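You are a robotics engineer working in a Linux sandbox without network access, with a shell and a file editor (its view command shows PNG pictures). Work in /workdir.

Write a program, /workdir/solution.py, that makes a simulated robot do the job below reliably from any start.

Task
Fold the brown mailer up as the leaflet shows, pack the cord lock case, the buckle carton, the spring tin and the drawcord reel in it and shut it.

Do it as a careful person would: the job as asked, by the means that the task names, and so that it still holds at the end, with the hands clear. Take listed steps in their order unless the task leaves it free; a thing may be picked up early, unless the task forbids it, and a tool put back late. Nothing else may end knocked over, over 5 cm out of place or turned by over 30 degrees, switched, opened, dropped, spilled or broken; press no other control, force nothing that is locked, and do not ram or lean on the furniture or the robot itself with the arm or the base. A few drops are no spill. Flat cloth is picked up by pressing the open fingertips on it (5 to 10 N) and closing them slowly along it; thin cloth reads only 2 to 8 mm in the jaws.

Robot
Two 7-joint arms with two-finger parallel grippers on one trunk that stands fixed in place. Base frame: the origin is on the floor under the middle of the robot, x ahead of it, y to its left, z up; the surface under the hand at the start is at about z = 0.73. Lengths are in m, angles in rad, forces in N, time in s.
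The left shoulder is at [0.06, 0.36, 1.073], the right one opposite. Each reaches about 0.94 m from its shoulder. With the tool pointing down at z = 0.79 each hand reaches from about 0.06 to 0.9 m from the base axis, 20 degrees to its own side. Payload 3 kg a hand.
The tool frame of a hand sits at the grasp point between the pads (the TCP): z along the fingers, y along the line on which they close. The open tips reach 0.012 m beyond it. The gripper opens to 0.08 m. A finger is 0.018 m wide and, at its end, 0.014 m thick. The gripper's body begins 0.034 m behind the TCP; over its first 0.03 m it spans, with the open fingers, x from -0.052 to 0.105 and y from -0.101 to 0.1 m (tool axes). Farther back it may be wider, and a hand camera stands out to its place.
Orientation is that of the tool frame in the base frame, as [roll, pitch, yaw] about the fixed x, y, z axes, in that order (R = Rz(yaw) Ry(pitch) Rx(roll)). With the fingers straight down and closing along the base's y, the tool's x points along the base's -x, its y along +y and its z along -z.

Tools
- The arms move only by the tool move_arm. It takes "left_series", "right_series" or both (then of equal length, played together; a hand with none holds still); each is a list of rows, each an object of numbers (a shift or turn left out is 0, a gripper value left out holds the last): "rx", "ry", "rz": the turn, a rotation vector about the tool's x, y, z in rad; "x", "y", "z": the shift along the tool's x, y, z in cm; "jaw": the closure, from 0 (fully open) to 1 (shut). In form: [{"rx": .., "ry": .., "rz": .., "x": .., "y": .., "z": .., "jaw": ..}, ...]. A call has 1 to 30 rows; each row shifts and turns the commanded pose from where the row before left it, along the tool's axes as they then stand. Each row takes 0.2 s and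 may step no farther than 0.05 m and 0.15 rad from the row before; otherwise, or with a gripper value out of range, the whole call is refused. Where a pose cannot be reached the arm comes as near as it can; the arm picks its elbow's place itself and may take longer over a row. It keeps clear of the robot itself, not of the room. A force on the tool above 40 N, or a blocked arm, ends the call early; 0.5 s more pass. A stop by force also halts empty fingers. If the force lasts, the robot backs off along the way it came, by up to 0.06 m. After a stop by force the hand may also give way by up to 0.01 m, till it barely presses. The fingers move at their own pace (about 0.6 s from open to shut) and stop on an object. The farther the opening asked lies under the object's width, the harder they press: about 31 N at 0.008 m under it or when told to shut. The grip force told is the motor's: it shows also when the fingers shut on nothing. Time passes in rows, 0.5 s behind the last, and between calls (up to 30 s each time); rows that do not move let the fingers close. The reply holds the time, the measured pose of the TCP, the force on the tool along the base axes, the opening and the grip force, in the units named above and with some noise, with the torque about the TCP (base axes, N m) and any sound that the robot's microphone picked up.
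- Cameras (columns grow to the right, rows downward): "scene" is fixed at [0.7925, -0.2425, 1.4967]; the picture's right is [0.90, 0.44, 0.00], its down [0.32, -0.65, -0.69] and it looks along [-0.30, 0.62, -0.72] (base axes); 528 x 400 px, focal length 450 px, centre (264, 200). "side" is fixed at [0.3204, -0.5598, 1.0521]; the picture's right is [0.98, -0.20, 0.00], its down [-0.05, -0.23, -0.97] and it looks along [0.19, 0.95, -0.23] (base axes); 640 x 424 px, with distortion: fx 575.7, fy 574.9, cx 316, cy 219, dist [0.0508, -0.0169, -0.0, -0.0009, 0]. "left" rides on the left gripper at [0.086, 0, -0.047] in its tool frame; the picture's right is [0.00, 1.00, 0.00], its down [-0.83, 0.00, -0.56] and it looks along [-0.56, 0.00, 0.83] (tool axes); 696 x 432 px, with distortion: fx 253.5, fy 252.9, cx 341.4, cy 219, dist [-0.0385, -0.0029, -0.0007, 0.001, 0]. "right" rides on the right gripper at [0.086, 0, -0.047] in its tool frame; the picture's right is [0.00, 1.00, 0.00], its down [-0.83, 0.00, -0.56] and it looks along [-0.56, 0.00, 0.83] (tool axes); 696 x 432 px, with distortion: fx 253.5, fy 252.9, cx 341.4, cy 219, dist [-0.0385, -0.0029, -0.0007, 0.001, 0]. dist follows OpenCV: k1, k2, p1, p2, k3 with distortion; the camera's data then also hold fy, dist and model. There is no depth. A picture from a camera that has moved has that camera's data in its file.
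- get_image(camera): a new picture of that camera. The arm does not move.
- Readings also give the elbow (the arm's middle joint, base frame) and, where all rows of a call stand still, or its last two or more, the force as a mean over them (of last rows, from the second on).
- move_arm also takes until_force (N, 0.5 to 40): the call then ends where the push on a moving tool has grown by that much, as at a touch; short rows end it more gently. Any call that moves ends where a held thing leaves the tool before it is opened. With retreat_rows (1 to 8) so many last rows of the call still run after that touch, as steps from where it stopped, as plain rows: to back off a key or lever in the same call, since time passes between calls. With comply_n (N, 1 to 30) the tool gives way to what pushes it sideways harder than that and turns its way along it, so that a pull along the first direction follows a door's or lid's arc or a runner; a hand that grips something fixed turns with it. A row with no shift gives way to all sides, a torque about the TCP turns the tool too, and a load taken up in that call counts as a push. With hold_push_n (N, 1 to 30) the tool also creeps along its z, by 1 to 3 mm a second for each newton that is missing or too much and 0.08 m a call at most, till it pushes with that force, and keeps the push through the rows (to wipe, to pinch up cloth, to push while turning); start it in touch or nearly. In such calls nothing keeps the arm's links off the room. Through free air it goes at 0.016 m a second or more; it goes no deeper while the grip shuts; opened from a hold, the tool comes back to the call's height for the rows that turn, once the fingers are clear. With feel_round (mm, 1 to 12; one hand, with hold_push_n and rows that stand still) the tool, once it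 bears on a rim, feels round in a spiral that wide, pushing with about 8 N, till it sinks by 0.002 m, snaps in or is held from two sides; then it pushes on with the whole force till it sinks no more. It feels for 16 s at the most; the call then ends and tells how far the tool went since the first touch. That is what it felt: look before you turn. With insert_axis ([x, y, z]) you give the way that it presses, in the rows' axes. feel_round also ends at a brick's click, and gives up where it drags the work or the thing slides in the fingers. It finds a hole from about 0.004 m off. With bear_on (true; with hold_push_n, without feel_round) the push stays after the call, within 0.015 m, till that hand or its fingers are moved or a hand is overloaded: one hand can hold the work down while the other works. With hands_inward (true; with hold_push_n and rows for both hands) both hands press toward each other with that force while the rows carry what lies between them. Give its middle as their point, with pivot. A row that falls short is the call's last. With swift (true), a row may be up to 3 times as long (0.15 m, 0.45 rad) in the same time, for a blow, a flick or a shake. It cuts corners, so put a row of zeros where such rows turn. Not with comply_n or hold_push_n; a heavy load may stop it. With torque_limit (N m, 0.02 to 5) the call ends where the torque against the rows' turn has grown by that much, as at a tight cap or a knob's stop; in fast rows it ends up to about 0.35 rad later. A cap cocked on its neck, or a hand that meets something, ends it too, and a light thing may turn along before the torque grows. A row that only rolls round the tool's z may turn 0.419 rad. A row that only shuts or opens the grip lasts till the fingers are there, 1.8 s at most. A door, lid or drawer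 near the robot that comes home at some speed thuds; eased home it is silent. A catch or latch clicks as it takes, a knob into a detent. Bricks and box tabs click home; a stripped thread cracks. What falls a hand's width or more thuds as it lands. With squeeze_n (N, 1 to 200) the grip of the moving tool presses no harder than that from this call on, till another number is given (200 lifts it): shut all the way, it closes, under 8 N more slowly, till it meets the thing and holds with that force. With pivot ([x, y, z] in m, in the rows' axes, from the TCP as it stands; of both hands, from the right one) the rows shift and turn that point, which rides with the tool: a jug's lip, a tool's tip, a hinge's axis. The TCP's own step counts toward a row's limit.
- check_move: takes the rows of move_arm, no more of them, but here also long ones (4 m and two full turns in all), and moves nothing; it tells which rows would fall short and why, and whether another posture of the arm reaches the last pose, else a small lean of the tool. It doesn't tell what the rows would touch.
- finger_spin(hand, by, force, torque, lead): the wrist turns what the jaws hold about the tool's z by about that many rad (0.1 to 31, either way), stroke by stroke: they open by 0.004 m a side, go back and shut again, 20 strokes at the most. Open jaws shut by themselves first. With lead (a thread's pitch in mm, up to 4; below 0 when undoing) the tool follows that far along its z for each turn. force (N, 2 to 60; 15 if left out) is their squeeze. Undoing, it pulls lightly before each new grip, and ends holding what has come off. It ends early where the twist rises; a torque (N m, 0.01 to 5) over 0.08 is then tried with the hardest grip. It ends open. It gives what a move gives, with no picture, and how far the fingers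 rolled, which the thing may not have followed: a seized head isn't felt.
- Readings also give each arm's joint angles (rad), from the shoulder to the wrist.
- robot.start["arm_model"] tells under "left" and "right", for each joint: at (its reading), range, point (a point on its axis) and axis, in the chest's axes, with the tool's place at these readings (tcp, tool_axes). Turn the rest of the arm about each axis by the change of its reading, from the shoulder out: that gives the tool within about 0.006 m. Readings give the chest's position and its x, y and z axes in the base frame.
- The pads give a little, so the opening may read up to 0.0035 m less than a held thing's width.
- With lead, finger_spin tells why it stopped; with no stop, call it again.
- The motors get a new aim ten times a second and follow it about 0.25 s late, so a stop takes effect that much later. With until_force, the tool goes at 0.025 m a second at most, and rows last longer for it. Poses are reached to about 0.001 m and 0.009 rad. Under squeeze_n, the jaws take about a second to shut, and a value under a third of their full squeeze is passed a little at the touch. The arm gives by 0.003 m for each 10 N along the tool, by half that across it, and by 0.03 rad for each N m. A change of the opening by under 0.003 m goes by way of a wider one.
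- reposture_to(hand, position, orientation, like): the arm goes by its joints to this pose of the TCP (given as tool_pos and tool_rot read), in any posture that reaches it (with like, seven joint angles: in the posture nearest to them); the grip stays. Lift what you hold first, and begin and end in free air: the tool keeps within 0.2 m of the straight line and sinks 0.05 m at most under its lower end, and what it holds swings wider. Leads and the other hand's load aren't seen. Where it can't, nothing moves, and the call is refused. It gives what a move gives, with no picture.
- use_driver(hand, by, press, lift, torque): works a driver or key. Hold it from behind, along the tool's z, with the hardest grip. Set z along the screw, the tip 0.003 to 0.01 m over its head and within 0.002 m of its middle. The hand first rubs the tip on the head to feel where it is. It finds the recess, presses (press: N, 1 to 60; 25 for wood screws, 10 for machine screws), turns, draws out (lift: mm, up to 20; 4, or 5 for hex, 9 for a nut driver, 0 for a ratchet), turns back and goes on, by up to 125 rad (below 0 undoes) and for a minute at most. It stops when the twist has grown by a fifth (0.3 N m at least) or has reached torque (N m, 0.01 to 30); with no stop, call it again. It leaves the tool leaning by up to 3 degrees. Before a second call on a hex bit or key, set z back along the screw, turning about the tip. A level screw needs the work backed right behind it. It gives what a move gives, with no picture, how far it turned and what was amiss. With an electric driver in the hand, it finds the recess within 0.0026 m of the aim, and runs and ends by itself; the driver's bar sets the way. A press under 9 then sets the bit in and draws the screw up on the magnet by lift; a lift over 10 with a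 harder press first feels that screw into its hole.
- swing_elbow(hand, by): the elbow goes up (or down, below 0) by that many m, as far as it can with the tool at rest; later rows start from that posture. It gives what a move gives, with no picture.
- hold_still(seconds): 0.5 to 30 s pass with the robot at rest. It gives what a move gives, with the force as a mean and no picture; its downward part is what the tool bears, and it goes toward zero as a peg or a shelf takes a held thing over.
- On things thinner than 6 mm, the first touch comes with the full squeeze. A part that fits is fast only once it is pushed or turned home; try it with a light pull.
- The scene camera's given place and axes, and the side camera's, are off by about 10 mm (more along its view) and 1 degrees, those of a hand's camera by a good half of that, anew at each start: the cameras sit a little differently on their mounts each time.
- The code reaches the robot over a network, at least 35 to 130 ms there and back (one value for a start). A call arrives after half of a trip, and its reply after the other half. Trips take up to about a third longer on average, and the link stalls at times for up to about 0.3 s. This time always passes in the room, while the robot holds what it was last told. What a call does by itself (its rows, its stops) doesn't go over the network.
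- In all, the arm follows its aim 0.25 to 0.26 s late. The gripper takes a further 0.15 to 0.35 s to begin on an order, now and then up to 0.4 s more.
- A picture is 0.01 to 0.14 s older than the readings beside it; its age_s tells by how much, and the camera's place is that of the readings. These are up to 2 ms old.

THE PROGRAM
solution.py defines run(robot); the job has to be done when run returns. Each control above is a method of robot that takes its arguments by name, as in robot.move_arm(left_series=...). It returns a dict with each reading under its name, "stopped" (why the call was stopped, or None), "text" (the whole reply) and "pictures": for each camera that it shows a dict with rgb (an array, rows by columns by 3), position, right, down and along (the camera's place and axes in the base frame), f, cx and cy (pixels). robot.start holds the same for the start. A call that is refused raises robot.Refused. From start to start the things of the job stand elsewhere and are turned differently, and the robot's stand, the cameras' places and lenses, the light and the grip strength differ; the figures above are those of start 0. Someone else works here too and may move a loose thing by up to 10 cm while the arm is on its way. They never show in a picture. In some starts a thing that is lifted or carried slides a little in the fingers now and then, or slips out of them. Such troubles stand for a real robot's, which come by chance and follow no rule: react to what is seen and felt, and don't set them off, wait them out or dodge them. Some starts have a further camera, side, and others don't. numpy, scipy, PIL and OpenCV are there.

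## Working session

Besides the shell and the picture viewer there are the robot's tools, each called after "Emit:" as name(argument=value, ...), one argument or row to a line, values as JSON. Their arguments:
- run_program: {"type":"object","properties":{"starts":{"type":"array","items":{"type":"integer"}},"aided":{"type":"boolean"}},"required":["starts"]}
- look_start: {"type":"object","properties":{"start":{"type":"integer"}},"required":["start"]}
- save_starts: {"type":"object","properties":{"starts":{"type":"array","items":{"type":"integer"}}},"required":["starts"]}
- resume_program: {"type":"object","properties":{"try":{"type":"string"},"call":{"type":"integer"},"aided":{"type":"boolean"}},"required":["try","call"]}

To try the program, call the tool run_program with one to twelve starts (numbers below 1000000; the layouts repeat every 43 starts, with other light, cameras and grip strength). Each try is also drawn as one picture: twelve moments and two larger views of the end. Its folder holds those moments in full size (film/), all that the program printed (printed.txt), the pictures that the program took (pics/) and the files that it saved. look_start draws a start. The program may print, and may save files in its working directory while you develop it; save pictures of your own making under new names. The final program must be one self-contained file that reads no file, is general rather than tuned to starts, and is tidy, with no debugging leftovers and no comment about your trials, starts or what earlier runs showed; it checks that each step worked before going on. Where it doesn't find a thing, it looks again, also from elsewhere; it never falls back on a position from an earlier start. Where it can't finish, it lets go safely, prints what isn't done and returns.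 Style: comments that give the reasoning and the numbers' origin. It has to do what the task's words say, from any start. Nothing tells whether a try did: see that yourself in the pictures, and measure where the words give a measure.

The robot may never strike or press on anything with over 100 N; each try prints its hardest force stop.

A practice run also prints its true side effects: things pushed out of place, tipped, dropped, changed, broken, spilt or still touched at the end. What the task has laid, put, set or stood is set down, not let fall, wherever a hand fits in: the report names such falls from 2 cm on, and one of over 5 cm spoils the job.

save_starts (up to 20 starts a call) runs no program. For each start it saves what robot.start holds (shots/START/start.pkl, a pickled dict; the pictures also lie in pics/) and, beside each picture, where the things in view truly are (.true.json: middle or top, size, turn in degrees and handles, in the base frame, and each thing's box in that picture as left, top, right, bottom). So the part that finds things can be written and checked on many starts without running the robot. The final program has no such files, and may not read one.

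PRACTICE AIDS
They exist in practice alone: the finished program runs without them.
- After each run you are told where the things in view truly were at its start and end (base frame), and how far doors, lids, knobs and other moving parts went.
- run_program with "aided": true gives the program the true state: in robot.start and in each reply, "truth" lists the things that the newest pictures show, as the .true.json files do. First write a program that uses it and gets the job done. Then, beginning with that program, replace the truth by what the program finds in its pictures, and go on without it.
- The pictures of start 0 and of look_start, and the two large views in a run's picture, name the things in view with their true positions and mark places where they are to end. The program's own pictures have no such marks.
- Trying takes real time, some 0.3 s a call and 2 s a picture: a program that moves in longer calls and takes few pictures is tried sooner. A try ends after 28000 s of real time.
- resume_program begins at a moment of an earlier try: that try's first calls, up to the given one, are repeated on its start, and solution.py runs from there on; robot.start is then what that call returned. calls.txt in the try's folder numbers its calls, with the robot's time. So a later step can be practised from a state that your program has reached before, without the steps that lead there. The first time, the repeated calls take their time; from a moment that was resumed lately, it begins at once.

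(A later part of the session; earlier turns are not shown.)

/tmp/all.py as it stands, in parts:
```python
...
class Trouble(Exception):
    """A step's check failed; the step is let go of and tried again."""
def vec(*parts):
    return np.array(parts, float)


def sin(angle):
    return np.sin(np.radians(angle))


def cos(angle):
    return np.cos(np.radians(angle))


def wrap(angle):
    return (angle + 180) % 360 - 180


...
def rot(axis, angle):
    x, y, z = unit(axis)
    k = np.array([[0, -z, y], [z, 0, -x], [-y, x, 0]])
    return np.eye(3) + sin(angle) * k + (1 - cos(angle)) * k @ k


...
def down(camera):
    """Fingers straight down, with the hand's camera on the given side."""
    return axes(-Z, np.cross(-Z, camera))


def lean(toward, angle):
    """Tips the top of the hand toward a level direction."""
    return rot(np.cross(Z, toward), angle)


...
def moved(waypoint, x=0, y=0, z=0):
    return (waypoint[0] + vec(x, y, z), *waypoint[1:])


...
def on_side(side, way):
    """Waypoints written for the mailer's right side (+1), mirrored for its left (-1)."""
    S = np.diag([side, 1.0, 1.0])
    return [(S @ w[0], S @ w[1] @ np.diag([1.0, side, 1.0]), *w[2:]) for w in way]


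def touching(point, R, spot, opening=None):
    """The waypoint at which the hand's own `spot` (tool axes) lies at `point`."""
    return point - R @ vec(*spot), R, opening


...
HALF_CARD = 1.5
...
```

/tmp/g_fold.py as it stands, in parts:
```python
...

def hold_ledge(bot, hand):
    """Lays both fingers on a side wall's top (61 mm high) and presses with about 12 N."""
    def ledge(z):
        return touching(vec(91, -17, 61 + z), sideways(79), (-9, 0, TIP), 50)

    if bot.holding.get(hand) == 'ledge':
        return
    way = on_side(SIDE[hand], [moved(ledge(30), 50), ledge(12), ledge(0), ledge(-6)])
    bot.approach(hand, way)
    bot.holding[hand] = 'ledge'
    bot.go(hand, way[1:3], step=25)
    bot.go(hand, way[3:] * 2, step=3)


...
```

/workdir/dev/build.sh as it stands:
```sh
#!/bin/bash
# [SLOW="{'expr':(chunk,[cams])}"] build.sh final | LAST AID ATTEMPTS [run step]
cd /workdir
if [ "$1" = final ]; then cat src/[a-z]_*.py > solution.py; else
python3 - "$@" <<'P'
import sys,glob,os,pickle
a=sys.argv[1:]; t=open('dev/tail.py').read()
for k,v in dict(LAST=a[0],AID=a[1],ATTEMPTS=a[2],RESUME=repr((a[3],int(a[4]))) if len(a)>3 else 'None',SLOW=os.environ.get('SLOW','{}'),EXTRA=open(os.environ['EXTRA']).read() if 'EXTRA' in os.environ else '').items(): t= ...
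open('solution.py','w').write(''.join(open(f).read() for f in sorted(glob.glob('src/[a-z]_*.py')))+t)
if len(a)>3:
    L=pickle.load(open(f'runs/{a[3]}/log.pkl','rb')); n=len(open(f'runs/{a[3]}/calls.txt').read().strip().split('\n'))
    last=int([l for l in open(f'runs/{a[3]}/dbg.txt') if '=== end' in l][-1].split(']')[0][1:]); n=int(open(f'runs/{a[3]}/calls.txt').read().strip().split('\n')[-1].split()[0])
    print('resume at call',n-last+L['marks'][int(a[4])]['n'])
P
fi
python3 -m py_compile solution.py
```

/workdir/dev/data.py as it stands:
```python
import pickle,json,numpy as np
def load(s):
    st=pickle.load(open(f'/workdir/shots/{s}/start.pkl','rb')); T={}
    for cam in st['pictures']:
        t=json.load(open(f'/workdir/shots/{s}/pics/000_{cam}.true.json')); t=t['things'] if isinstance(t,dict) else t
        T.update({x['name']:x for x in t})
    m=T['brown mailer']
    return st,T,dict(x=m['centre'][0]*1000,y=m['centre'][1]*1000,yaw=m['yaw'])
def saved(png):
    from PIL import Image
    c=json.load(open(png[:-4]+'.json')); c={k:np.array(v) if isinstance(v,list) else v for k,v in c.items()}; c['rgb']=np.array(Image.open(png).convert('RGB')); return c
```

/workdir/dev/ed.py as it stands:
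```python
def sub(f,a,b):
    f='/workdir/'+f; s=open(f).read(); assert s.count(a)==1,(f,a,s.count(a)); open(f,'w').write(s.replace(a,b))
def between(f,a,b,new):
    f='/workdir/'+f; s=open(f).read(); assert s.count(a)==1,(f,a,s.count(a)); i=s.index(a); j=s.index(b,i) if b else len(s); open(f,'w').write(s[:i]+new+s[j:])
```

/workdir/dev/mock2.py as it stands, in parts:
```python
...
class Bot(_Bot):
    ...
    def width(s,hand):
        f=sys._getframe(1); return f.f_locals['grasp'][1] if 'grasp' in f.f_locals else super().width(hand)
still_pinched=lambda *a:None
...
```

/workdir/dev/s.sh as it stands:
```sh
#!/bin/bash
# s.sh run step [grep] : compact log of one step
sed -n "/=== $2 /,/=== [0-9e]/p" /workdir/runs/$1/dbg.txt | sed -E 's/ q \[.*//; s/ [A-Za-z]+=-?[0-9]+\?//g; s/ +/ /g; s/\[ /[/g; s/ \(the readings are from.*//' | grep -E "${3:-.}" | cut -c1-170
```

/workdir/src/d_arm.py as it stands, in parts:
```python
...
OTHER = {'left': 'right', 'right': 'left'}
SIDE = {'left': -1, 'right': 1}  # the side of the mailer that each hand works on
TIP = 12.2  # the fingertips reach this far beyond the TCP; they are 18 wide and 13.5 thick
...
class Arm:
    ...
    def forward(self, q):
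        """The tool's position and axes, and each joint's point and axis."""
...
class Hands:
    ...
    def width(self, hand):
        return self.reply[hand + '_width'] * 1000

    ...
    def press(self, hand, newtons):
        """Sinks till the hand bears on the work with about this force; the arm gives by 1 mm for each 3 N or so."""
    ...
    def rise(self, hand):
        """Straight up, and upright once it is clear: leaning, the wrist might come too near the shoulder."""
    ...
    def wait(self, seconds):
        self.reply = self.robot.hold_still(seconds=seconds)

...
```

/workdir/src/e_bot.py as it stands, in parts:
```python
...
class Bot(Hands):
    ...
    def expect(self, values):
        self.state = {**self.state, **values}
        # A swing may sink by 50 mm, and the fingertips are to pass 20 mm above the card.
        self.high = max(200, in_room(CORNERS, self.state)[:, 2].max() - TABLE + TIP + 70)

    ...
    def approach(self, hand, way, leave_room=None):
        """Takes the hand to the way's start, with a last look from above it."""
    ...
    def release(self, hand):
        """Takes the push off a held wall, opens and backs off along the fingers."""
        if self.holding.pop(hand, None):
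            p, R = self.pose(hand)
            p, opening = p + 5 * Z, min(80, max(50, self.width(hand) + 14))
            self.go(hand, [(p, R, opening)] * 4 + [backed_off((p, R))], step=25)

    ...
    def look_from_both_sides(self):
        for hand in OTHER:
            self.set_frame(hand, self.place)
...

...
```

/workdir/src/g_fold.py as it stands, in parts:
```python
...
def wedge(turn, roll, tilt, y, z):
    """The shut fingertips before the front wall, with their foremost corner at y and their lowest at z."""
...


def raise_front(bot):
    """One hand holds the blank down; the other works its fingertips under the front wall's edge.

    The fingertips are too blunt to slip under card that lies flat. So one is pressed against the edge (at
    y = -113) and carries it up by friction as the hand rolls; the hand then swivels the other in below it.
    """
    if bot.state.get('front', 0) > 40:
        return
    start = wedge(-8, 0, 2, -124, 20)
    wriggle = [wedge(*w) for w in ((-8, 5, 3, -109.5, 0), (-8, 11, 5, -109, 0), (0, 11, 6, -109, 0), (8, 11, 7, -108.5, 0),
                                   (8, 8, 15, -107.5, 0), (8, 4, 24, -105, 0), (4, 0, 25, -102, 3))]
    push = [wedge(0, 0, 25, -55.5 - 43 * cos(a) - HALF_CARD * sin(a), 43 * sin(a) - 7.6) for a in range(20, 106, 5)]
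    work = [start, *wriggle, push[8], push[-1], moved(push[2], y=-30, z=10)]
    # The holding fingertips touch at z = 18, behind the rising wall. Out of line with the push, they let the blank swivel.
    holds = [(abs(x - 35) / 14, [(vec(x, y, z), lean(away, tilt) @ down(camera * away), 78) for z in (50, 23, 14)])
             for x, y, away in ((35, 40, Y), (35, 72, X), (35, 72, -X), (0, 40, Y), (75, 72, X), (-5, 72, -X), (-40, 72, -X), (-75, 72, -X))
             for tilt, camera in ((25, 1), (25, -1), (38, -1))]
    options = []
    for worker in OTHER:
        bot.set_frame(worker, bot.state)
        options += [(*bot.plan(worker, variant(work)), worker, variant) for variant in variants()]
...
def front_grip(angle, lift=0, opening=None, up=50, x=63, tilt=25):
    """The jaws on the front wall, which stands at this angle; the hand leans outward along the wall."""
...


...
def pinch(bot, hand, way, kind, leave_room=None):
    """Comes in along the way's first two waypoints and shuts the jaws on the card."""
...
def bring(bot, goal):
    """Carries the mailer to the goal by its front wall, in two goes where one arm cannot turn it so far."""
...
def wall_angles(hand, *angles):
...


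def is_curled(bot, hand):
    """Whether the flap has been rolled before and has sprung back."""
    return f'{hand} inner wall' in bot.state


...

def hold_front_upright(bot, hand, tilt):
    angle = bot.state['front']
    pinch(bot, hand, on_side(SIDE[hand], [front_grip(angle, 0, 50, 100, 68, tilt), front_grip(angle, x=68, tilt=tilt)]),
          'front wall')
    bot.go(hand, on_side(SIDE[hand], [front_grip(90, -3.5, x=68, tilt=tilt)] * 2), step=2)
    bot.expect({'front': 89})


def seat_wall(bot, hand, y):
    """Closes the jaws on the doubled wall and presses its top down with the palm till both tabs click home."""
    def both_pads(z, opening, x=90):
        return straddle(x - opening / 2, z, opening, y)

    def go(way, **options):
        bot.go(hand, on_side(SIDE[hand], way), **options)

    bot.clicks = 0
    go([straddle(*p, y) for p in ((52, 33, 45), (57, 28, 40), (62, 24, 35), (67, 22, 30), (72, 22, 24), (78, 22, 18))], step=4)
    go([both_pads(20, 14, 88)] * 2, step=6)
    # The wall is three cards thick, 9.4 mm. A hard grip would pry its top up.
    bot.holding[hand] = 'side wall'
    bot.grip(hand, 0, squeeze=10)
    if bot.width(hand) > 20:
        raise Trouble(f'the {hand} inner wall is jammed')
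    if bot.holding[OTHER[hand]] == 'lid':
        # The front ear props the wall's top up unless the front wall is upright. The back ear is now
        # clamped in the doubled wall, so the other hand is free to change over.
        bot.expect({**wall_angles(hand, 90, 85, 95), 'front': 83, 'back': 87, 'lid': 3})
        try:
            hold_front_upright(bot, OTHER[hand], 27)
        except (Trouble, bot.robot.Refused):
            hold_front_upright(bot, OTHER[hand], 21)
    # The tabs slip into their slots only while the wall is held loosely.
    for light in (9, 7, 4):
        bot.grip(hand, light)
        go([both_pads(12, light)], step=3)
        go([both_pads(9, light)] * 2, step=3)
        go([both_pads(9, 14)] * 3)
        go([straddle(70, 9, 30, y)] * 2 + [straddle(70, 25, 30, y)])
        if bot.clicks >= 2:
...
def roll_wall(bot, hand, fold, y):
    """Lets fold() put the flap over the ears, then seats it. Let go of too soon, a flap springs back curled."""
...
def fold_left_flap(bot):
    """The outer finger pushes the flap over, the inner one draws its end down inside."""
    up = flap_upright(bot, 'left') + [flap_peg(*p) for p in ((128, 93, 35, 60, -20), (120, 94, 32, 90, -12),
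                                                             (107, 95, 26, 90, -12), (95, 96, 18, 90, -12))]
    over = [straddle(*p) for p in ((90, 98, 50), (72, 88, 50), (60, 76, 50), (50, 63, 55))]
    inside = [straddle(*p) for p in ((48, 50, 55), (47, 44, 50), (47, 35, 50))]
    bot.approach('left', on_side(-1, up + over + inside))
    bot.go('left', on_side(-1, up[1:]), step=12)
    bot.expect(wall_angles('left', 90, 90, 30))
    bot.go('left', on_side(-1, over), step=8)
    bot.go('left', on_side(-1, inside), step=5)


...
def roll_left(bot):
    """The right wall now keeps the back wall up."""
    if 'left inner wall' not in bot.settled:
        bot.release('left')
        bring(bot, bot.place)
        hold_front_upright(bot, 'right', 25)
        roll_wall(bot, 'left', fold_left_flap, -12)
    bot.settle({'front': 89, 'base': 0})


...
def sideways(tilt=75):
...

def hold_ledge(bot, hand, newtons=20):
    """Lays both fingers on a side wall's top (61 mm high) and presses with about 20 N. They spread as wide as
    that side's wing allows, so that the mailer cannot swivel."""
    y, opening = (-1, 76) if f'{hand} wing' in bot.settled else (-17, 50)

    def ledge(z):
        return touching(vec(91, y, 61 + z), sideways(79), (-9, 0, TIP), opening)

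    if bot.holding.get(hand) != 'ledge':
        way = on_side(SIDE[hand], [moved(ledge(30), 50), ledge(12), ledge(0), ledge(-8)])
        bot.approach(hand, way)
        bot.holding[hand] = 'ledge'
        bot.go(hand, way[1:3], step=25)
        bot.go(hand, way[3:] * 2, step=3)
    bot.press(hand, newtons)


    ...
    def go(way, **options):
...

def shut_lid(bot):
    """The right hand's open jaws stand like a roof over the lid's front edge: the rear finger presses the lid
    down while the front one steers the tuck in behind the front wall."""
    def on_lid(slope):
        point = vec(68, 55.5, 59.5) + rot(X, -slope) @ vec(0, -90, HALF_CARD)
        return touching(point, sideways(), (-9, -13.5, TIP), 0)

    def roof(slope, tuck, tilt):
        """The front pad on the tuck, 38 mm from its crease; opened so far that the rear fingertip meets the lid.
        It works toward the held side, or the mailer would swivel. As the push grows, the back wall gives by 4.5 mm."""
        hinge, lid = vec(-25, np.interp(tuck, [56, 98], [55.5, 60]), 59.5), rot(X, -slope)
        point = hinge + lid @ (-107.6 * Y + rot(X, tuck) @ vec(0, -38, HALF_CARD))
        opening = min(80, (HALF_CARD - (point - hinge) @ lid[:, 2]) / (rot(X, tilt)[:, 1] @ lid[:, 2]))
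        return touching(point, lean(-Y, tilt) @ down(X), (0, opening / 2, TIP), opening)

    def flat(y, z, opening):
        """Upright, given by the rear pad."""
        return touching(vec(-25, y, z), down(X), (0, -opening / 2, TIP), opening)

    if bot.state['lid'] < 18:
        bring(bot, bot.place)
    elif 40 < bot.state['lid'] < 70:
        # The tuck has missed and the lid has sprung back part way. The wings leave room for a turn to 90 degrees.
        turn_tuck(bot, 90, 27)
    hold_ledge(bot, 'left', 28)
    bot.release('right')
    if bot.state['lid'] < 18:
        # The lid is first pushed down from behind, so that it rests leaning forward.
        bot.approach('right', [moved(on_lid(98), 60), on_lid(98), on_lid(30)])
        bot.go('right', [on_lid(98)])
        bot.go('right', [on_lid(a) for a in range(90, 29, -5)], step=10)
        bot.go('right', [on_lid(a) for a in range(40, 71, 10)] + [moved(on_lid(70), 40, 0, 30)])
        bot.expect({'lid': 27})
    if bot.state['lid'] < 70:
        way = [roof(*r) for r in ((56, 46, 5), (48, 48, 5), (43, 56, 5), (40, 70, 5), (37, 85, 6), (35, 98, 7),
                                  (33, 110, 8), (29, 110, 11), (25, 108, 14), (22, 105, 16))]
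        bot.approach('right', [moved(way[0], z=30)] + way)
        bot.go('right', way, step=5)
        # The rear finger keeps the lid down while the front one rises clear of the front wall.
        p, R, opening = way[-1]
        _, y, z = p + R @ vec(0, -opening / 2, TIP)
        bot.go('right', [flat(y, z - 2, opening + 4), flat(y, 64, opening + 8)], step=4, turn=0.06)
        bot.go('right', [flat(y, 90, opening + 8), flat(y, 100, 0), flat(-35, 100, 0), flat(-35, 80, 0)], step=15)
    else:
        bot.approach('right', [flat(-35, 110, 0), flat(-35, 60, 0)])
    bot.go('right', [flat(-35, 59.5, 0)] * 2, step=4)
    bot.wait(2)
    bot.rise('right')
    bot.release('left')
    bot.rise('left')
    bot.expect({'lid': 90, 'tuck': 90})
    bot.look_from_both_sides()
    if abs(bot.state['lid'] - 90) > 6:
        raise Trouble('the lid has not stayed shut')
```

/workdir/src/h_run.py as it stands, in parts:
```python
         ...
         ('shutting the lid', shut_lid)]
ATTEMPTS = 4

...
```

```bash
cd /workdir/dev; python3 - <<'E'
from ed import *
between('src/g_fold.py','def shut_lid(bot):',None,'''def shut_lid(bot):
    """The right hand's open jaws stand like a roof over the lid's front edge: the front finger bends the tuck
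    in, then the rear one presses the lid down till the tuck is behind the front wall."""
    def on_lid(slope):
        point = vec(68, 55.5, 59.5) + rot(X, -slope) @ vec(0, -90, HALF_CARD)
        return touching(point, sideways(), (-9, -13.5, TIP), 0)

    def roof(slope, tuck, tilt, opening):
        """The front pad on the tuck, 30 mm from its crease. The back wall gives way by 3 mm."""
        point = vec(0, 58.5, 59.5) + rot(X, -slope) @ (-107.6 * Y + rot(X, tuck) @ vec(0, -30, HALF_CARD))
        return touching(point, lean(-Y, tilt) @ down(X), (0, opening / 2, TIP), opening)

    def flat(y, z):
        """Upright, given by the rear pad."""
        return touching(vec(0, y, z), down(X), (0, -25, TIP), 50)

    if bot.state['lid'] < 18:
        bring(bot, bot.place)
    hold_ledge(bot, 'left')
    bot.release('right')
    if bot.state['lid'] < 18:
        # The lid is first pushed down from behind, so that it rests leaning forward.
        bot.approach('right', [moved(on_lid(98), 60), on_lid(98), on_lid(30)])
        bot.go('right', [on_lid(98)])
        bot.go('right', [on_lid(a) for a in range(90, 29, -5)], step=10)
        bot.go('right', [on_lid(a) for a in range(40, 71, 10)] + [moved(on_lid(70), 40, 0, 30)])
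        bot.expect({'lid': 27})
    slope, tuck = 180 - bot.state['back'] - bot.state['lid'], bot.state['tuck']
    if slope > 20:
        # The rear finger keeps well off the lid at first: it would catch in the tuck's crease.
        low = max(slope - 12, 35)
        bend = [roof(*r) for r in np.linspace((slope, tuck, 0, 60), (low, 104, 0, 56), 7)]
        # Opened by 42 mm and tipped by 46 degrees less the lid's slope, the jaws have both fingertips on the card.
        lower = [roof(s, 106, 46 - s, 42) for s in np.linspace(low, 20, 7)]
        bot.approach('right', [moved(bend[0], z=30)] + bend + lower)
        bot.go('right', bend + lower, step=4, turn=0.06)
        # The rear finger keeps the lid down while the front one rises clear of the front wall.
        _, y, z = lower[-1][0] + lower[-1][1] @ vec(0, -21, TIP)
        bot.go('right', [flat(y, z - 3), flat(y - 5, 68)], step=4, turn=0.06)
    else:
        bot.approach('right', [flat(-30, 110), flat(-30, 60)])
    bot.go('right', [flat(-30, 59.5)] * 2, step=4)
    bot.wait(2)
    bot.rise('right')
    bot.release('left')
    bot.rise('left')
    bot.expect({'lid': 180 - bot.state['back'], 'tuck': 90})
    bot.look_from_both_sides()
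    if abs(bot.state['back'] + bot.state['lid'] - 180) > 10:
        raise Trouble('the lid has not stayed shut')
''')
sub('src/g_fold.py','''    if bot.holding.get(hand) != 'ledge':
        way = on_side(SIDE[hand], [moved(ledge(30), 50), ledge(12), ledge(0), ledge(-8)])
        bot.approach(hand, way)
        bot.holding[hand] = 'ledge'
        bot.go(hand, way[1:3], step=25)
        bot.go(hand, way[3:] * 2, step=3)
    bot.press(hand, newtons)
''','''    if bot.holding.get(hand) == 'ledge':
        return
    way = on_side(SIDE[hand], [moved(ledge(30), 50), ledge(12), ledge(0), ledge(-8)])
    bot.approach(hand, way)
    bot.holding[hand] = 'ledge'
    bot.go(hand, way[1:3], step=25)
    bot.go(hand, way[3:] * 2, step=3)
''')
sub('src/g_fold.py','def hold_ledge(bot, hand, newtons=20):','def hold_ledge(bot, hand):')
E
cd ..; f(){ dev/s.sh $1 8 | sed -E 's/ r(O|P|I|fe|be|W)=[0-9]+//g; s/ t0//; s/ L=[0-9]+//' | grep -E "fold_left|seat_wall|STOP|NOTE|front_upright|^roll" | head -$2 | sed -E 's/^\[[0-9]+\] //'; }; f 062_start6 11; echo; f 062_start27 7; echo;  f 062_start7 12
```

```text
hold_front_upright:1731 r [68 -56 48] e [0.8 -0. 3.4] F [2.5 -3.1 10.3] w 2.5 | B=83 F=90 lfe=70 M(-0,0,1) y0
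fold_left_flap:1819 l [-112 -12 103] e [-0.5 -0.4 1. ] F [-0.2 1.1 -0.4] w 0.0 | lbe=74 lP=36 F=88 lfe=74 M(3,1,2) y-1
fold_left_flap:1821 l [-78 -12 75] e [0.3 -0.3 0. ] F [-0.1 0.2 0.4] w 55.3 | lbe=74 lO=17 lP=36 F=88 lfe=74 M(1,0,2) y-0
fold_left_flap:1822 l [-72 -12 47] e [0.5 0.1 0.9] F [0.2 0.4 0.8] w 50.3 | lbe=74 lO=21 lP=36 F=88 lfe=82 M(1,0,2) y-0
seat_wall:1744 l [-87 -12 34] e [0.9 -0.2 1.3] F [-0.2 0.3 -0.2] w 17.5 | lbe=74 lO=21 lP=33 F=88 lfe=85 M(1,0,2) y-0
seat_wall:1745 l [-88 -12 32] e [0.4 -0.1 1. ] F [0.4 -0.3 0.2] w 13.8 | lbe=74 lO=20 lP=31 F=89 lfe=85 M(1,0,2) y-0
seat_wall:1748 l [-88 -12 32] e [-0.1 -0.3 1.1] F [-3.4 0.1 0.7] w 3.1 | lbe=74 lO=20 lP=31 F=89 lfe=90 M(1,0,2) y-0
seat_wall:1761 l [-88 -12 32] e [0.6 0.3 1.1] F [0.2 0.4 -0.1] w 9.9 | lbe=74 lO=21 lP=31 F=89 lfe=87 M(1,0,2) y-0
seat_wall:1762 l [-90 -12 24] e [-0. -0.9 -0.2] F [-0.3 0.7 0.2] w 9.9 | lbe=74 lO=17 lP=30 F=89 lfe=84 M(1,0,1) y-0
seat_wall:1763 l [-90 -12 21] e [0. -0. 0.1] F [-0.3 -0.7 0.6] w 9.9 | lbe=74 lO=16 lP=29 F=89 lfe=84 M(1,0,2) y-0
seat_wall:1764 l [-90 -12 21] e [0. -0.1 0.2] F [0.1 -0.4 0.3] w 14.0 | lbe=74 lO=16 lP=29 F=89 lfe=82 M(1,-1,2) y-0

hold_front_upright:1731 r [68 -56 48] e [-1. -0.5 3. ] F [-0.3 -0.1 7.4] w 2.8 | B=84 F=90 lfe=69 M(-1,-0,2) y-1
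fold_left_flap:1819 l [-112 -12 103] e [0.5 -0.8 -0. ] F [0.4 -0.9 -0.2] w 0.0 | lbe=73 lP=36 F=88 lfe=73 M(2,2,2) y-1
fold_left_flap:1821 l [-78 -12 75] e [0.2 0.4 0.2] F [1.7 0.1 -0.3] w 54.8 | lbe=73 lO=16 lP=36 F=88 lfe=73 M(2,1,2) y0
fold_left_flap:1822 l [-72 -12 47] e [0.5 0.1 0.4] F [-1. 0.2 0.5] w 50.0 | lbe=73 lO=20 lP=36 F=89 lfe=82 M(1,1,2) y0
seat_wall:1744 l [-87 -12 34] e [-0.2 -0.6 -0.3] F [0.5 -0.1 0. ] w 17.9 | lbe=73 lO=20 lP=32 F=89 lfe=83 M(1,1,2) y0
seat_wall:1745 l [-88 -12 32] e [0. -0.1 -0.7] F [0.2 -0.3 0.5] w 14.2 | lbe=73 lO=19 lP=32 F=89 lfe=84 M(1,1,2) y0
seat_wall:1748 l [-88 -12 32] e [0. -0.5 -0.7] F [-1.8 0.6 -0.1] w 2.8 | lbe=73 lO=19 lP=31 F=89 lfe=90 M(1,0,1) y0

hold_front_upright:1731 r [68 -56 48] e [-0.4 -0.4 2.5] F [0.5 -1.4 7.3] w 2.8 | lfe=82 B=83 F=88 M(0,1,1) y0
fold_left_flap:1819 l [-112 -12 103] e [-1.3 -0.3 -0.2] F [-0.8 -0.2 -0.6] w 0.0 | lfe=89 lP=3 lO=87 F=89 M(-0,-1,2) y-1
fold_left_flap:1821 l [-78 -12 75] e [0.1 0.5 0.5] F [-1.2 -0.7 1. ] w 54.8 | lfe=90 lI=10 lP=78 lO=90 lbe=90 F=89 M(1,-1,1) y-1
fold_left_flap:1822 l [-72 -12 47] e [0.4 0.4 1.2] F [0.1 1.2 2.4] w 50.6 | lfe=90 lI=33 lP=89 lO=90 lbe=90 F=89 M(1,-1,1) y-1
STOP stopped in row 8 (left hand): the held thing left the tool; the commanded pose is now the measured one
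seat_wall:1744 l [-87 -12 34] e [1.1 -0. 1. ] F [2.6 -0.1 2. ] w 20.6 | lfe=89 lI=74 lP=90 lO=89 lbe=89 F=89 M(-1,-3,1) y-0
seat_wall:1745 l [-88 -12 32] e [1.7 -0. 3.1] F [0.5 -1.4 6.9] w 18.5 | lfe=90 lI=84 lP=82 lO=90 lbe=89 F=89 M(-0,-2,1) y-0
seat_wall:1748 l [-88 -12 32] e [1.6 -0. 3.1] F [0.8 -1. 7.5] w 18.5 | lfe=90 lI=84 lP=82 lO=89 lbe=89 F=89 M(-0,-2,1) y-0
seat_wall:1761 l [-88 -12 32] e [0.6 0.2 3.8] F [-4. 2.1 2.9] w 11.4 | lfe=90 lI=107 lP=69 lO=90 lbe=90 F=89 M(1,-1,1) y-0
seat_wall:1762 l [-90 -12 24] e [1.5 1.1 4.5] F [-0.1 -3.2 13.7] w 11.5 | lfe=90 lI=108 lP=70 lO=90 lbe=90 F=89 M(1,-1,2) y-0
seat_wall:1763 l [-90 -12 21] e [1.5 1.3 7.4] F [-1.5 -5.6 20.5] w 11.5 | lfe=90 lI=108 lP=70 lO=90 lbe=90 F=89 M(1,-1,2) y-0
seat_wall:1764 l [-90 -12 21] e [1.5 1.1 7.7] F [-0.3 -0.5 1.1] w 14.3 | lfe=90 lI=108 lP=70 lO=90 lbe=90 F=89 M(-0,-1,2) y-0
```

```bash
cd /workdir; for d in runs/06[02]*; do r=$(basename $d); echo "$r $(dev/s.sh $r 8 | grep -E "pinch|hold_front_up|approach.* l |fold_left_flap" | head -5 | tail -4 | sed -E 's/.*e \[[^]]*\] F (\[[^]]*\]).*\|/\1/; s/ (r(O|P|I|fe|be|W)|L)=[0-9]+//g; s/ t0//; s/ M\(.*//' | tr '\n' ';' | cut -c1-210)"; done; dev/s.sh 062_start6 8 "LOOK" | head -3;  dev/s.sh 062_start6 5 "LOOK" | tail -3
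```

```text
060_start18 [-0.6 -1. 2. ] B=83 lfe=83 F=89;[2.7 1. 9.1] B=83 lfe=84 F=90;[-0.1 -1. -0.6] B=83 lO=33 F=90;[0.6 -0.1 7.1] B=83 lO=34 F=90;
060_start20 [-0.6 -0.3 1.7] B=84 F=89 lfe=71;[-2.3 -0.7 6.3] B=84 F=89 lfe=71;[0. 0.4 -0.6] B=84 F=89 lO=11;[-1.2 0.3 -0.4] F=89 lO=83 lP=11 lfe=89 lI=3;
060_start23 [0.2 -0.4 1.1] F=89 B=83 lfe=71;[-0.5 -0.7 5.4] F=89 B=83 lfe=71;[0.8 -0.4 0.5] F=89 B=83 lO=11;[-1. 0.5 -0.2] F=89 lfe=89 lI=3 lO=83 lP=11;
060_start27 
060_start3 [0.3 0.1 0. ] B=83 F=89 lfe=70;[0.3 -2.9 7. ] B=83 F=89 lfe=70;[-1.3 -0.1 -0.1] B=83 lO=10 F=89;[-0.6 1.1 0.8] lO=76 lP=26 lI=4 F=88 lfe=88;
060_start8 [0.6 -0.5 2.3] lfe=70 B=83 F=89;[0.2 -0.6 9.2] lfe=70 B=83 F=90;[1.4 0.2 -0.2] B=83 lO=10 F=90;[-1.5 -0.6 -0.4] lfe=88 lI=4 lP=24 lO=79 F=89;
062_start11 [0.2 0.1 0.3] B=83 lfe=69 F=90;[2. -2.6 10.9] B=83 lfe=69 F=90;[0.7 0.2 0.7] B=83 lO=8 F=90;[-0.3 0.1 0. ] lO=77 lP=25 lI=5 lfe=88 F=88;
062_start12 [-0.5 0.9 0. ] B=83 lfe=72 F=89;[-0.7 0. 3. ] B=83 lfe=72 F=89;[-0.1 -0.6 0. ] B=83 lO=12 F=89;[0.2 -0.4 1.1] lI=4 lP=15 lO=81 lfe=89 F=89;
062_start13 [-0.1 0.4 0.1] B=83 F=90 lfe=69;[-0.1 -0.9 6.4] B=83 F=90 lfe=69;[-0.2 -0.6 0.3] B=83 F=90 lO=9;[0.1 -0.5 -0.2] F=88 lbe=74 lP=36 lfe=72;
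062_start27 [-0.4 -0.2 1. ] B=84 F=90 lfe=69;[-0.3 -0.1 7.4] B=84 F=90 lfe=69;[-0.2 0.2 -1.1] B=84 lO=9 F=90;[0.4 -0.9 -0.2] lbe=73 lP=36 F=88 lfe=73;
062_start5 [-0.5 1.1 0.6] B=83 F=90 lfe=71;[0.5 -0. 7.8] B=83 F=90 lfe=71;[-0.2 -0.1 1. ] B=83 lO=10 F=90;[-0.5 0. -0.3] lO=83 lP=9 lI=3 F=88 lfe=89;
062_start6 [0.5 -0.5 -0.1] B=83 F=90 lfe=70;[2.5 -3.1 10.3] B=83 F=90 lfe=70;[0.5 1.1 -1. ] B=83 lO=9 F=90;[-0.2 1.1 -0.4] lbe=74 lP=36 F=88 lfe=74;
062_start7 [-0.1 0.4 0.9] lfe=81 B=83 F=88;[0.5 -1.4 7.3] lfe=82 B=83 F=88;[0.7 -1.2 0.9] B=83 lO=32 F=89;[-0.8 -0.2 -0.6] lfe=89 lP=3 lO=87 F=89;
062_start9 [-0.3 -0.1 1. ] F=89 B=83 lfe=70;[2.4 -1. 8.5] F=89 B=83 lfe=70;[-0.2 0.6 -0.2] F=89 B=83 lO=10;[-1.3 -0.2 0.1] F=89 lfe=88 lO=77 lP=25 lI=4;
[223] LOOK r 1.00 err(0.1,0.8) -0.2 lfe73(+3) rP88(+6) rI92(-5)
[229] LOOK l 0.99 err(-1.4,2.7) 0.3 B87(+4) L-1(-4) lfe73(+3) rP88(+6) rI92(-5)
[264] LOOK l 0.96 err(-0.3,1.1) 0.2 lfe73(-6) lO19(-2) rP88(+6) rI92(-5) lP75(+46) lI305(-54)
[138] LOOK l 0.99 err(0.9,0.8) -0.0 lfe69(+2)
[140] LOOK l 1.00 err(-0.4,1.6) 0.2 lfe73(+6)
[149] LOOK l 0.99 err(-0.4,1.8) 0.7 F65(-5) lfe73(+6) lO47(+2)
```

```bash
cd /workdir/dev; python3 - <<'E'
from ed import *
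sub('src/g_fold.py','''    return f'{hand} inner wall' in bot.state
''','''    return wrap(bot.state.get(f'{hand} wall top', 0) + bot.state.get(f'{hand} inner wall', 0) - 90) > -20
''')
between('src/g_fold.py','def hold_front_upright','def seat_wall','''def set_front(bot, hand, angle, tilt):
    """Pinches the front wall, if it is not held yet, and presses it down at this angle."""
    if bot.holding.get(hand) != 'front wall':
        way = [front_grip(bot.state['front'], 0, opening, up, 68, tilt) for opening, up in ((50, 100), (None, 50))]
        pinch(bot, hand, on_side(SIDE[hand], way), 'front wall')
    bot.go(hand, on_side(SIDE[hand], [front_grip(angle, -3.5, x=68, tilt=tilt)] * 2), step=2)
    bot.expect({'front': min(angle, 89)})


''')
sub('src/g_fold.py','''            hold_front_upright(bot, OTHER[hand], 27)
        except (Trouble, bot.robot.Refused):
            hold_front_upright(bot, OTHER[hand], 21)''','''            set_front(bot, OTHER[hand], 90, 27)
        except (Trouble, bot.robot.Refused):
            bot.release(OTHER[hand])
            set_front(bot, OTHER[hand], 90, 21)''')
sub('src/g_fold.py','''        raise Trouble(f'the {hand} inner wall is jammed')
''','''        raise Trouble(f'the {hand} inner wall is jammed')
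    if bot.width(hand) < 6:
        bot.expect(wall_angles(hand, 18, 30, 0))
        raise Trouble(f'the {hand} flap has slipped past the finger')
''')
sub('src/g_fold.py','''    bot.go('left', on_side(-1, up[1:]), step=12)
    bot.expect(wall_angles('left', 90, 90, 30))
''','''    bot.go('left', on_side(-1, up[1:]), step=12)
    set_front(bot, 'right', 90, 25)
    bot.expect(wall_angles('left', 90, 90, 30))
''')
sub('src/g_fold.py','''        hold_front_upright(bot, 'right', 25)
        roll_wall(bot, 'left', fold_left_flap, -12)''','''        # Till the flap is up, the front wall leans out: upright, its ear would dig into the flap and jam it.
        set_front(bot, 'right', 90 if is_curled(bot, 'left') else 82, 25)
        roll_wall(bot, 'left', fold_left_flap, -12)''')
E
cd ..; g(){ dev/s.sh $1 2 | grep -E "swing|raise_front|press|STOP|^rais|LOOK" | sed -E 's/^\[[0-9]+\] //; s/raise_front//; s/ t0//; s/ w [0-9.]+//; s/; the comm.*//; s/ \[[-0-9. ]*\] $//' | sed -n "$2p"; }; g 062_start13 5,15; echo;  g 062_start5 4,17
```

```text
press:756 l [-35 40 9] e [-0.3 -0.1 8.4] F [-6.7 -5.5 23. ] | M(-1,0,1) y-0
press:756 l [-35 40 7] e [0.1 0.2 9.8] F [-10.2 -6.5 29.5] | M(-0,-0,1) y-0
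:1361 l [-35 39 7] e [0.1 1.7 9.9] F [-7.2 -1.7 24.6] | M(-0,-0,1) y-0
swing r cost 8.1 [1. 0. -0.1 2.4 0. 0.7 0.2] DIFFERS [0.8 0. 0.1 2.4 -0. 0.7 0.2]
LOOK r 0.99 err(-0.8,1.2) -0.2 
:1363 r [-35 -132 17] e [0.6 -0.5 -0.7] F [0.3 -0.5 0.3] | M(1,-1,1) y0
:1364 r [-35 -121 13] e [-0. -3.2 0.3] F [2.5 -9.2 2.7] | M(1,-0,1) y0
STOP stopped in row 27 (right hand): the force on the tool passed its limit at 40 N
:1373 r [-35 -123 15] e [0. 0. 0.] F [0.3 -0.3 0. ] | F=3 M(2,5,3) y0 t1
raising the front wall: stopped in row 27 (right hand): the force on the tool passed its limit at 40 N
swing r cost 1.2

:1358 r [35 40 14] e [-1. 1.8 4.2] F [1.6 -4.9 12.2] | M(-2,3,2) y-0
press:756 r [35 40 9] e [-1. 1.8 8.8] F [3. -7.6 22.6] | M(-2,3,1) y-0
press:756 r [35 40 8] e [-1. 1.8 10.3] F [2.4 -7.2 26.7] | M(-2,3,1) y-0
:1361 r [35 38 8] e [-1. 3.3 10.3] F [4.4 -7.2 26.7] | M(-2,3,1) y-0
swing l cost 9.1
LOOK l 0.98 err(-0.3,-1.1) 0.2 
:1363 l [35 -132 17] e [-0.5 -0. -0.2] F [-0.6 -1. 0.4] | M(0,1,1) y-0
:1364 l [35 -121 13] e [0.4 -2.5 0.2] F [0.3 -4.6 3.2] | M(0,1,1) y-0
:1373 l [35 -116 18] e [1.2 -6. -1. ] F [-1. -14.5 -0.5] | F=8 M(1,4,2) y1
STOP stopped in row 15 (left hand): the force on the tool passed its limit at 40 N
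:1374 l [35 -59 49] e [-0.5 -3.3 0.4] F [0.6 0.2 -1.6] | F=26 M(2,7,1) y1
:1376 l [35 -137 39] e [-0.7 -1.7 2. ] F [-0.5 0.6 -1. ] | F=19 M(2,7,1) y1
:1377 l [35 -137 200] e [-0.1 -2.3 0.9] F [-0.1 -0.2 0.5] | F=19 M(1,6,1) y1
LOOK l 0.98 err(0.1,-0.1) -0.3 F21(+1)
```

```bash
cd /workdir; g(){ dev/s.sh $1 2 | grep -E "raise_front:13[67]|STOP|^rais" | sed -E 's/^\[[0-9]+\] //; s/raise_front//; s/ t0//; s/ w [0-9.]+//; s/; the comm.*//; s/ \[[-0-9. ]*\] $//' | sed -n "$2p"; }; g 062_start13 7,19;  for d in runs/06[02]*; do r=$(basename $d); echo "$r $(dev/s.sh $r 2 | grep -E "raise_front:13(50|59|64|73)" | head -2 | sed -E 's/.* e \[/[/; s/ w [0-9.]+//; s/ t0//' | tr '\n' ';')"; done
```

```text
:1361 l [-35 38 7] e [1.2 1.9 10.5] F [-5.3 -3.2 27.1] | M(-1,0,1) y-0
:1363 r [-35 -132 17] e [-0.5 -1. -0.4] F [0.5 0.5 0.3] | M(1,-1,1) y0
:1364 r [-35 -121 13] e [-0.5 -3.8 -0.1] F [1.6 -9.2 3.4] | M(1,-1,1) y0
STOP stopped in row 30 (left hand): the force on the tool passed its limit at 40 N
:1373 r [-35 -123 15] e [0. 0. 0.] F [0.2 0.2 0.1] | M(1,5,1) y-1
raising the front wall: stopped in row 30 (left hand): the force on the tool passed its limit at 40 N
:1361 l [-35 38 7] e [0.8 1.2 9.9] F [-6. -3.8 27. ] | M(-1,0,1) y-1
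:1363 r [-35 -132 17] e [-0.8 0.3 0.1] F [-0.1 0.5 0. ] | M(1,-1,1) y-0
:1364 r [-35 -121 13] e [0. -4.1 -0.1] F [3. -9.1 3.4] | M(1,-1,1) y-0
:1373 r [-35 -117 18] e [-0.2 -5.4 -2.7] F [1.1 -10.9 -1.5] | F=10 M(2,2,2) y-0
:1374 r [-35 -59 49] e [-0.9 -1.8 -1.8] F [0.7 -4.4 -1.7] | F=94 M(1,7,2) y1 t1
:1376 r [-35 -137 39] e [-0.7 0.8 -1. ] F [0.1 -0.1 0.6] | F=52 M(2,6,1) y1
:1377 r [-35 -137 200] e [-2.4 -2.2 -0.7] F [-0.6 -0.6 0.1] | F=52 M(2,6,1) y1
060_start18 [0.3 -2.3 -0.5] F [1.3 -4. -0.5] | M(1,1,1) y0;[-0.7 -5.2 -0.6] F [1.2 -10.3 -1.4] | F=10 M(1,3,3) y-1 t1;
060_start20 [-0. -3.1 0.1] F [-0.2 -6.5 3.7] | M(1,-0,1) y-0;[0.1 -7.5 0.6] F [-2.9 -11. -0.4] | F=8 M(2,2,2) y-0 t1;
060_start23 [-0.7 -3. -0.7] F [1.9 -5.5 0.4] | M(0,-0,1) y0;[-0.7 -5.9 -1.1] F [0.3 -10.8 -1.2] | F=9 M(1,2,3) y0 t2;
060_start27 [0.9 -2.2 0.7] F [-0.5 -4.2 -0.1] | M(-1,1,1) y1;[2.6 -5.4 -0.5] F [2. -10.1 -0.6] | F=9 M(-1,4,2) y2;
060_start3 [1.4 -3.8 1.8] F [-0.7 -10.5 -0.4] | M(1,-1,1) y-1;[1.4 -6.9 1. ] F [-0.1 -14.2 -0.4] | F=13 M(1,-0,2) y-1 t1;
060_start8 [-0.6 -3.9 0.2] F [-0.2 -6.4 -0.7] | M(-0,-1,2) y0;[-0.5 -6.5 -1.4] F [2.5 -9.7 -1.3] | F=12 M(-1,1,2) y0;
062_start11 [-0.1 -3.1 0. ] F [1.6 -4. 1.5] | M(0,0,1) y0;[0.5 -7.5 0.1] F [2.4 -12.2 -1.6] | F=11 M(-1,-0,2) y0 t1;
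062_start12 [0.1 -2.1 -0.3] F [0.6 -5.2 1.2] | M(1,1,1) y0;[0.4 -4.9 -0.5] F [-0.2 -9.6 -1.6] | F=8 M(1,4,3) y-1 t2;
062_start13 [-0. -3.2 0.3] F [2.5 -9.2 2.7] | M(1,-0,1) y0;[0. 0. 0.] F [0.3 -0.3 0. ] | F=3 M(2,5,3) y0 t1;
062_start27 [0.2 -2. 0.5] F [-0.7 -4.2 0.1] | M(-1,1,1) y1;[1.4 -4.7 -0.3] F [3.1 -8.1 -1.6] | F=11 M(-1,4,2) y2;
062_start5 [0.4 -2.5 0.2] F [0.3 -4.6 3.2] | M(0,1,1) y-0;[1.2 -6. -1. ] F [-1. -14.5 -0.5] | F=8 M(1,4,2) y1;
062_start6 [-0.1 -3.1 0.4] F [1. -7.7 -0.1] | M(0,-1,1) y-1;[-0.9 -6.7 -0.1] F [0.4 -13.4 -1.1] | F=12 M(0,1,2) y-1 t1;
062_start7 [0.4 -2.5 -0.1] F [3.4 -6.4 3.3] | M(-0,0,1) y-0;[0.6 -5.5 -0.6] F [-0.1 -10.1 -1.7] | F=11 M(0,3,2) y1 t1;
062_start9 [0.4 -3.1 0.1] F [0.3 -7.1 1.9] | M(0,0,1) y-1;[0.8 -5. -2.6] F [-0.1 -12.2 -1.6] | F=9 M(2,3,2) y0 t1;
```

```bash
cd /workdir/dev; python3 - <<'E'
from ed import *
between('src/g_fold.py','    push = [wedge(0, 0, 25','    work = [start','''    # Till the wall stands at 25 degrees, its edge clings to the fingers' side; only then do they get well under it.
    push = [wedge(0, 0, 25, -55.5 - reach * cos(a) - HALF_CARD * sin(a), reach * sin(a) - 7.6)
            for a in range(20, 106, 5) for reach in [np.interp(a, [20, 35, 60], [49, 48, 43])]]
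''')
sub('src/h_run.py','ATTEMPTS = 4','ATTEMPTS = 6')
E
(python3 mock2.py -v 3 2>&1 | grep -E "shut|^8|^3 X|roll_left|set_front" > /tmp/a.txt &) ; python3 mock2.py -v 10 2>&1 | grep -E "shut|^8|^10 X|roll_left|set_front"; sleep 10; cat /tmp/a.txt; cd ..;  SLOW="{'fn==\"shut_lid\" and n==14':(2,[])}" dev/build.sh 99 0 3; rm -rf bak/src_063; cp -r src bak/src_063
```

```text
10 X389/490 Y32 sim 324 cpu 34 [] ('right', 5, array([-35.,  40.]), -35)  3:c14 5:c19 6:RING(4, 10, 'raise_flap') !!7 the right flap has slipped past the finger
```

```bash
cd /workdir/dev; sed -i "s/f=sys._getframe(1); return f.f_locals\['grasp'\]\[1\] if 'grasp' in f.f_locals else super().width(hand)/f=sys._getframe(1); return f.f_locals['grasp'][1] if 'grasp' in f.f_locals else 9.4 if f.f_code.co_name=='seat_wall' else super().width(hand)/" mock2.py
python3 mock2.py -v 3 2>&1 | grep -E "shut|^8|^3 X|roll_left|set_front" > /tmp/a.txt & python3 mock2.py -v 10 2>&1 | grep -E "shut|^8|^10 X|roll_left|set_front"; wait; cat /tmp/a.txt
```

```text
8 rolling in the left wall sim 46 cpu 2.3 cost 10.7 gap 14 room 40 slack 0.27 jump 0.40
16 shutting the lid sim 45 cpu 1.5 cost 4.0 gap 43 room 55 slack 0.50 jump 0.22
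10 X389/490 Y32 sim 605 cpu 44 [] ('right', 5, array([-35.,  40.]), -35)  3:c14 5:c19 6:RING(4, 10, 'raise_flap') 7:c25RING(-2, 10, 'fold_right_flap') 8:c11 13:RING(7, 16, 'turn_tuck') 14:RING(7, 16, 'bend_wing') 15:RING(7, 16, 'hold_ledge')
8 rolling in the left wall sim 46 cpu 1.7 cost 3.9 gap 14 room 112 slack 0.27 jump 0.33
16 shutting the lid sim 45 cpu 1.5 cost 0.7 gap 42 room 64 slack 0.39 jump 0.24
3 X420/490 Y188 sim 653 cpu 53 [c] ('left', 2, array([35., 40.]), 35)  3:c14 5:c15s0.00 6:RING(-1, 10, 'fold_back_ear') 7:c94s0.02RING(-2, 10, 'fold_right_flap') 13:RING(5, 15, 'turn_tuck') 14:RING(5, 15, 'bend_wing') 15:RING(5, 15, 'hold_ledge')
```

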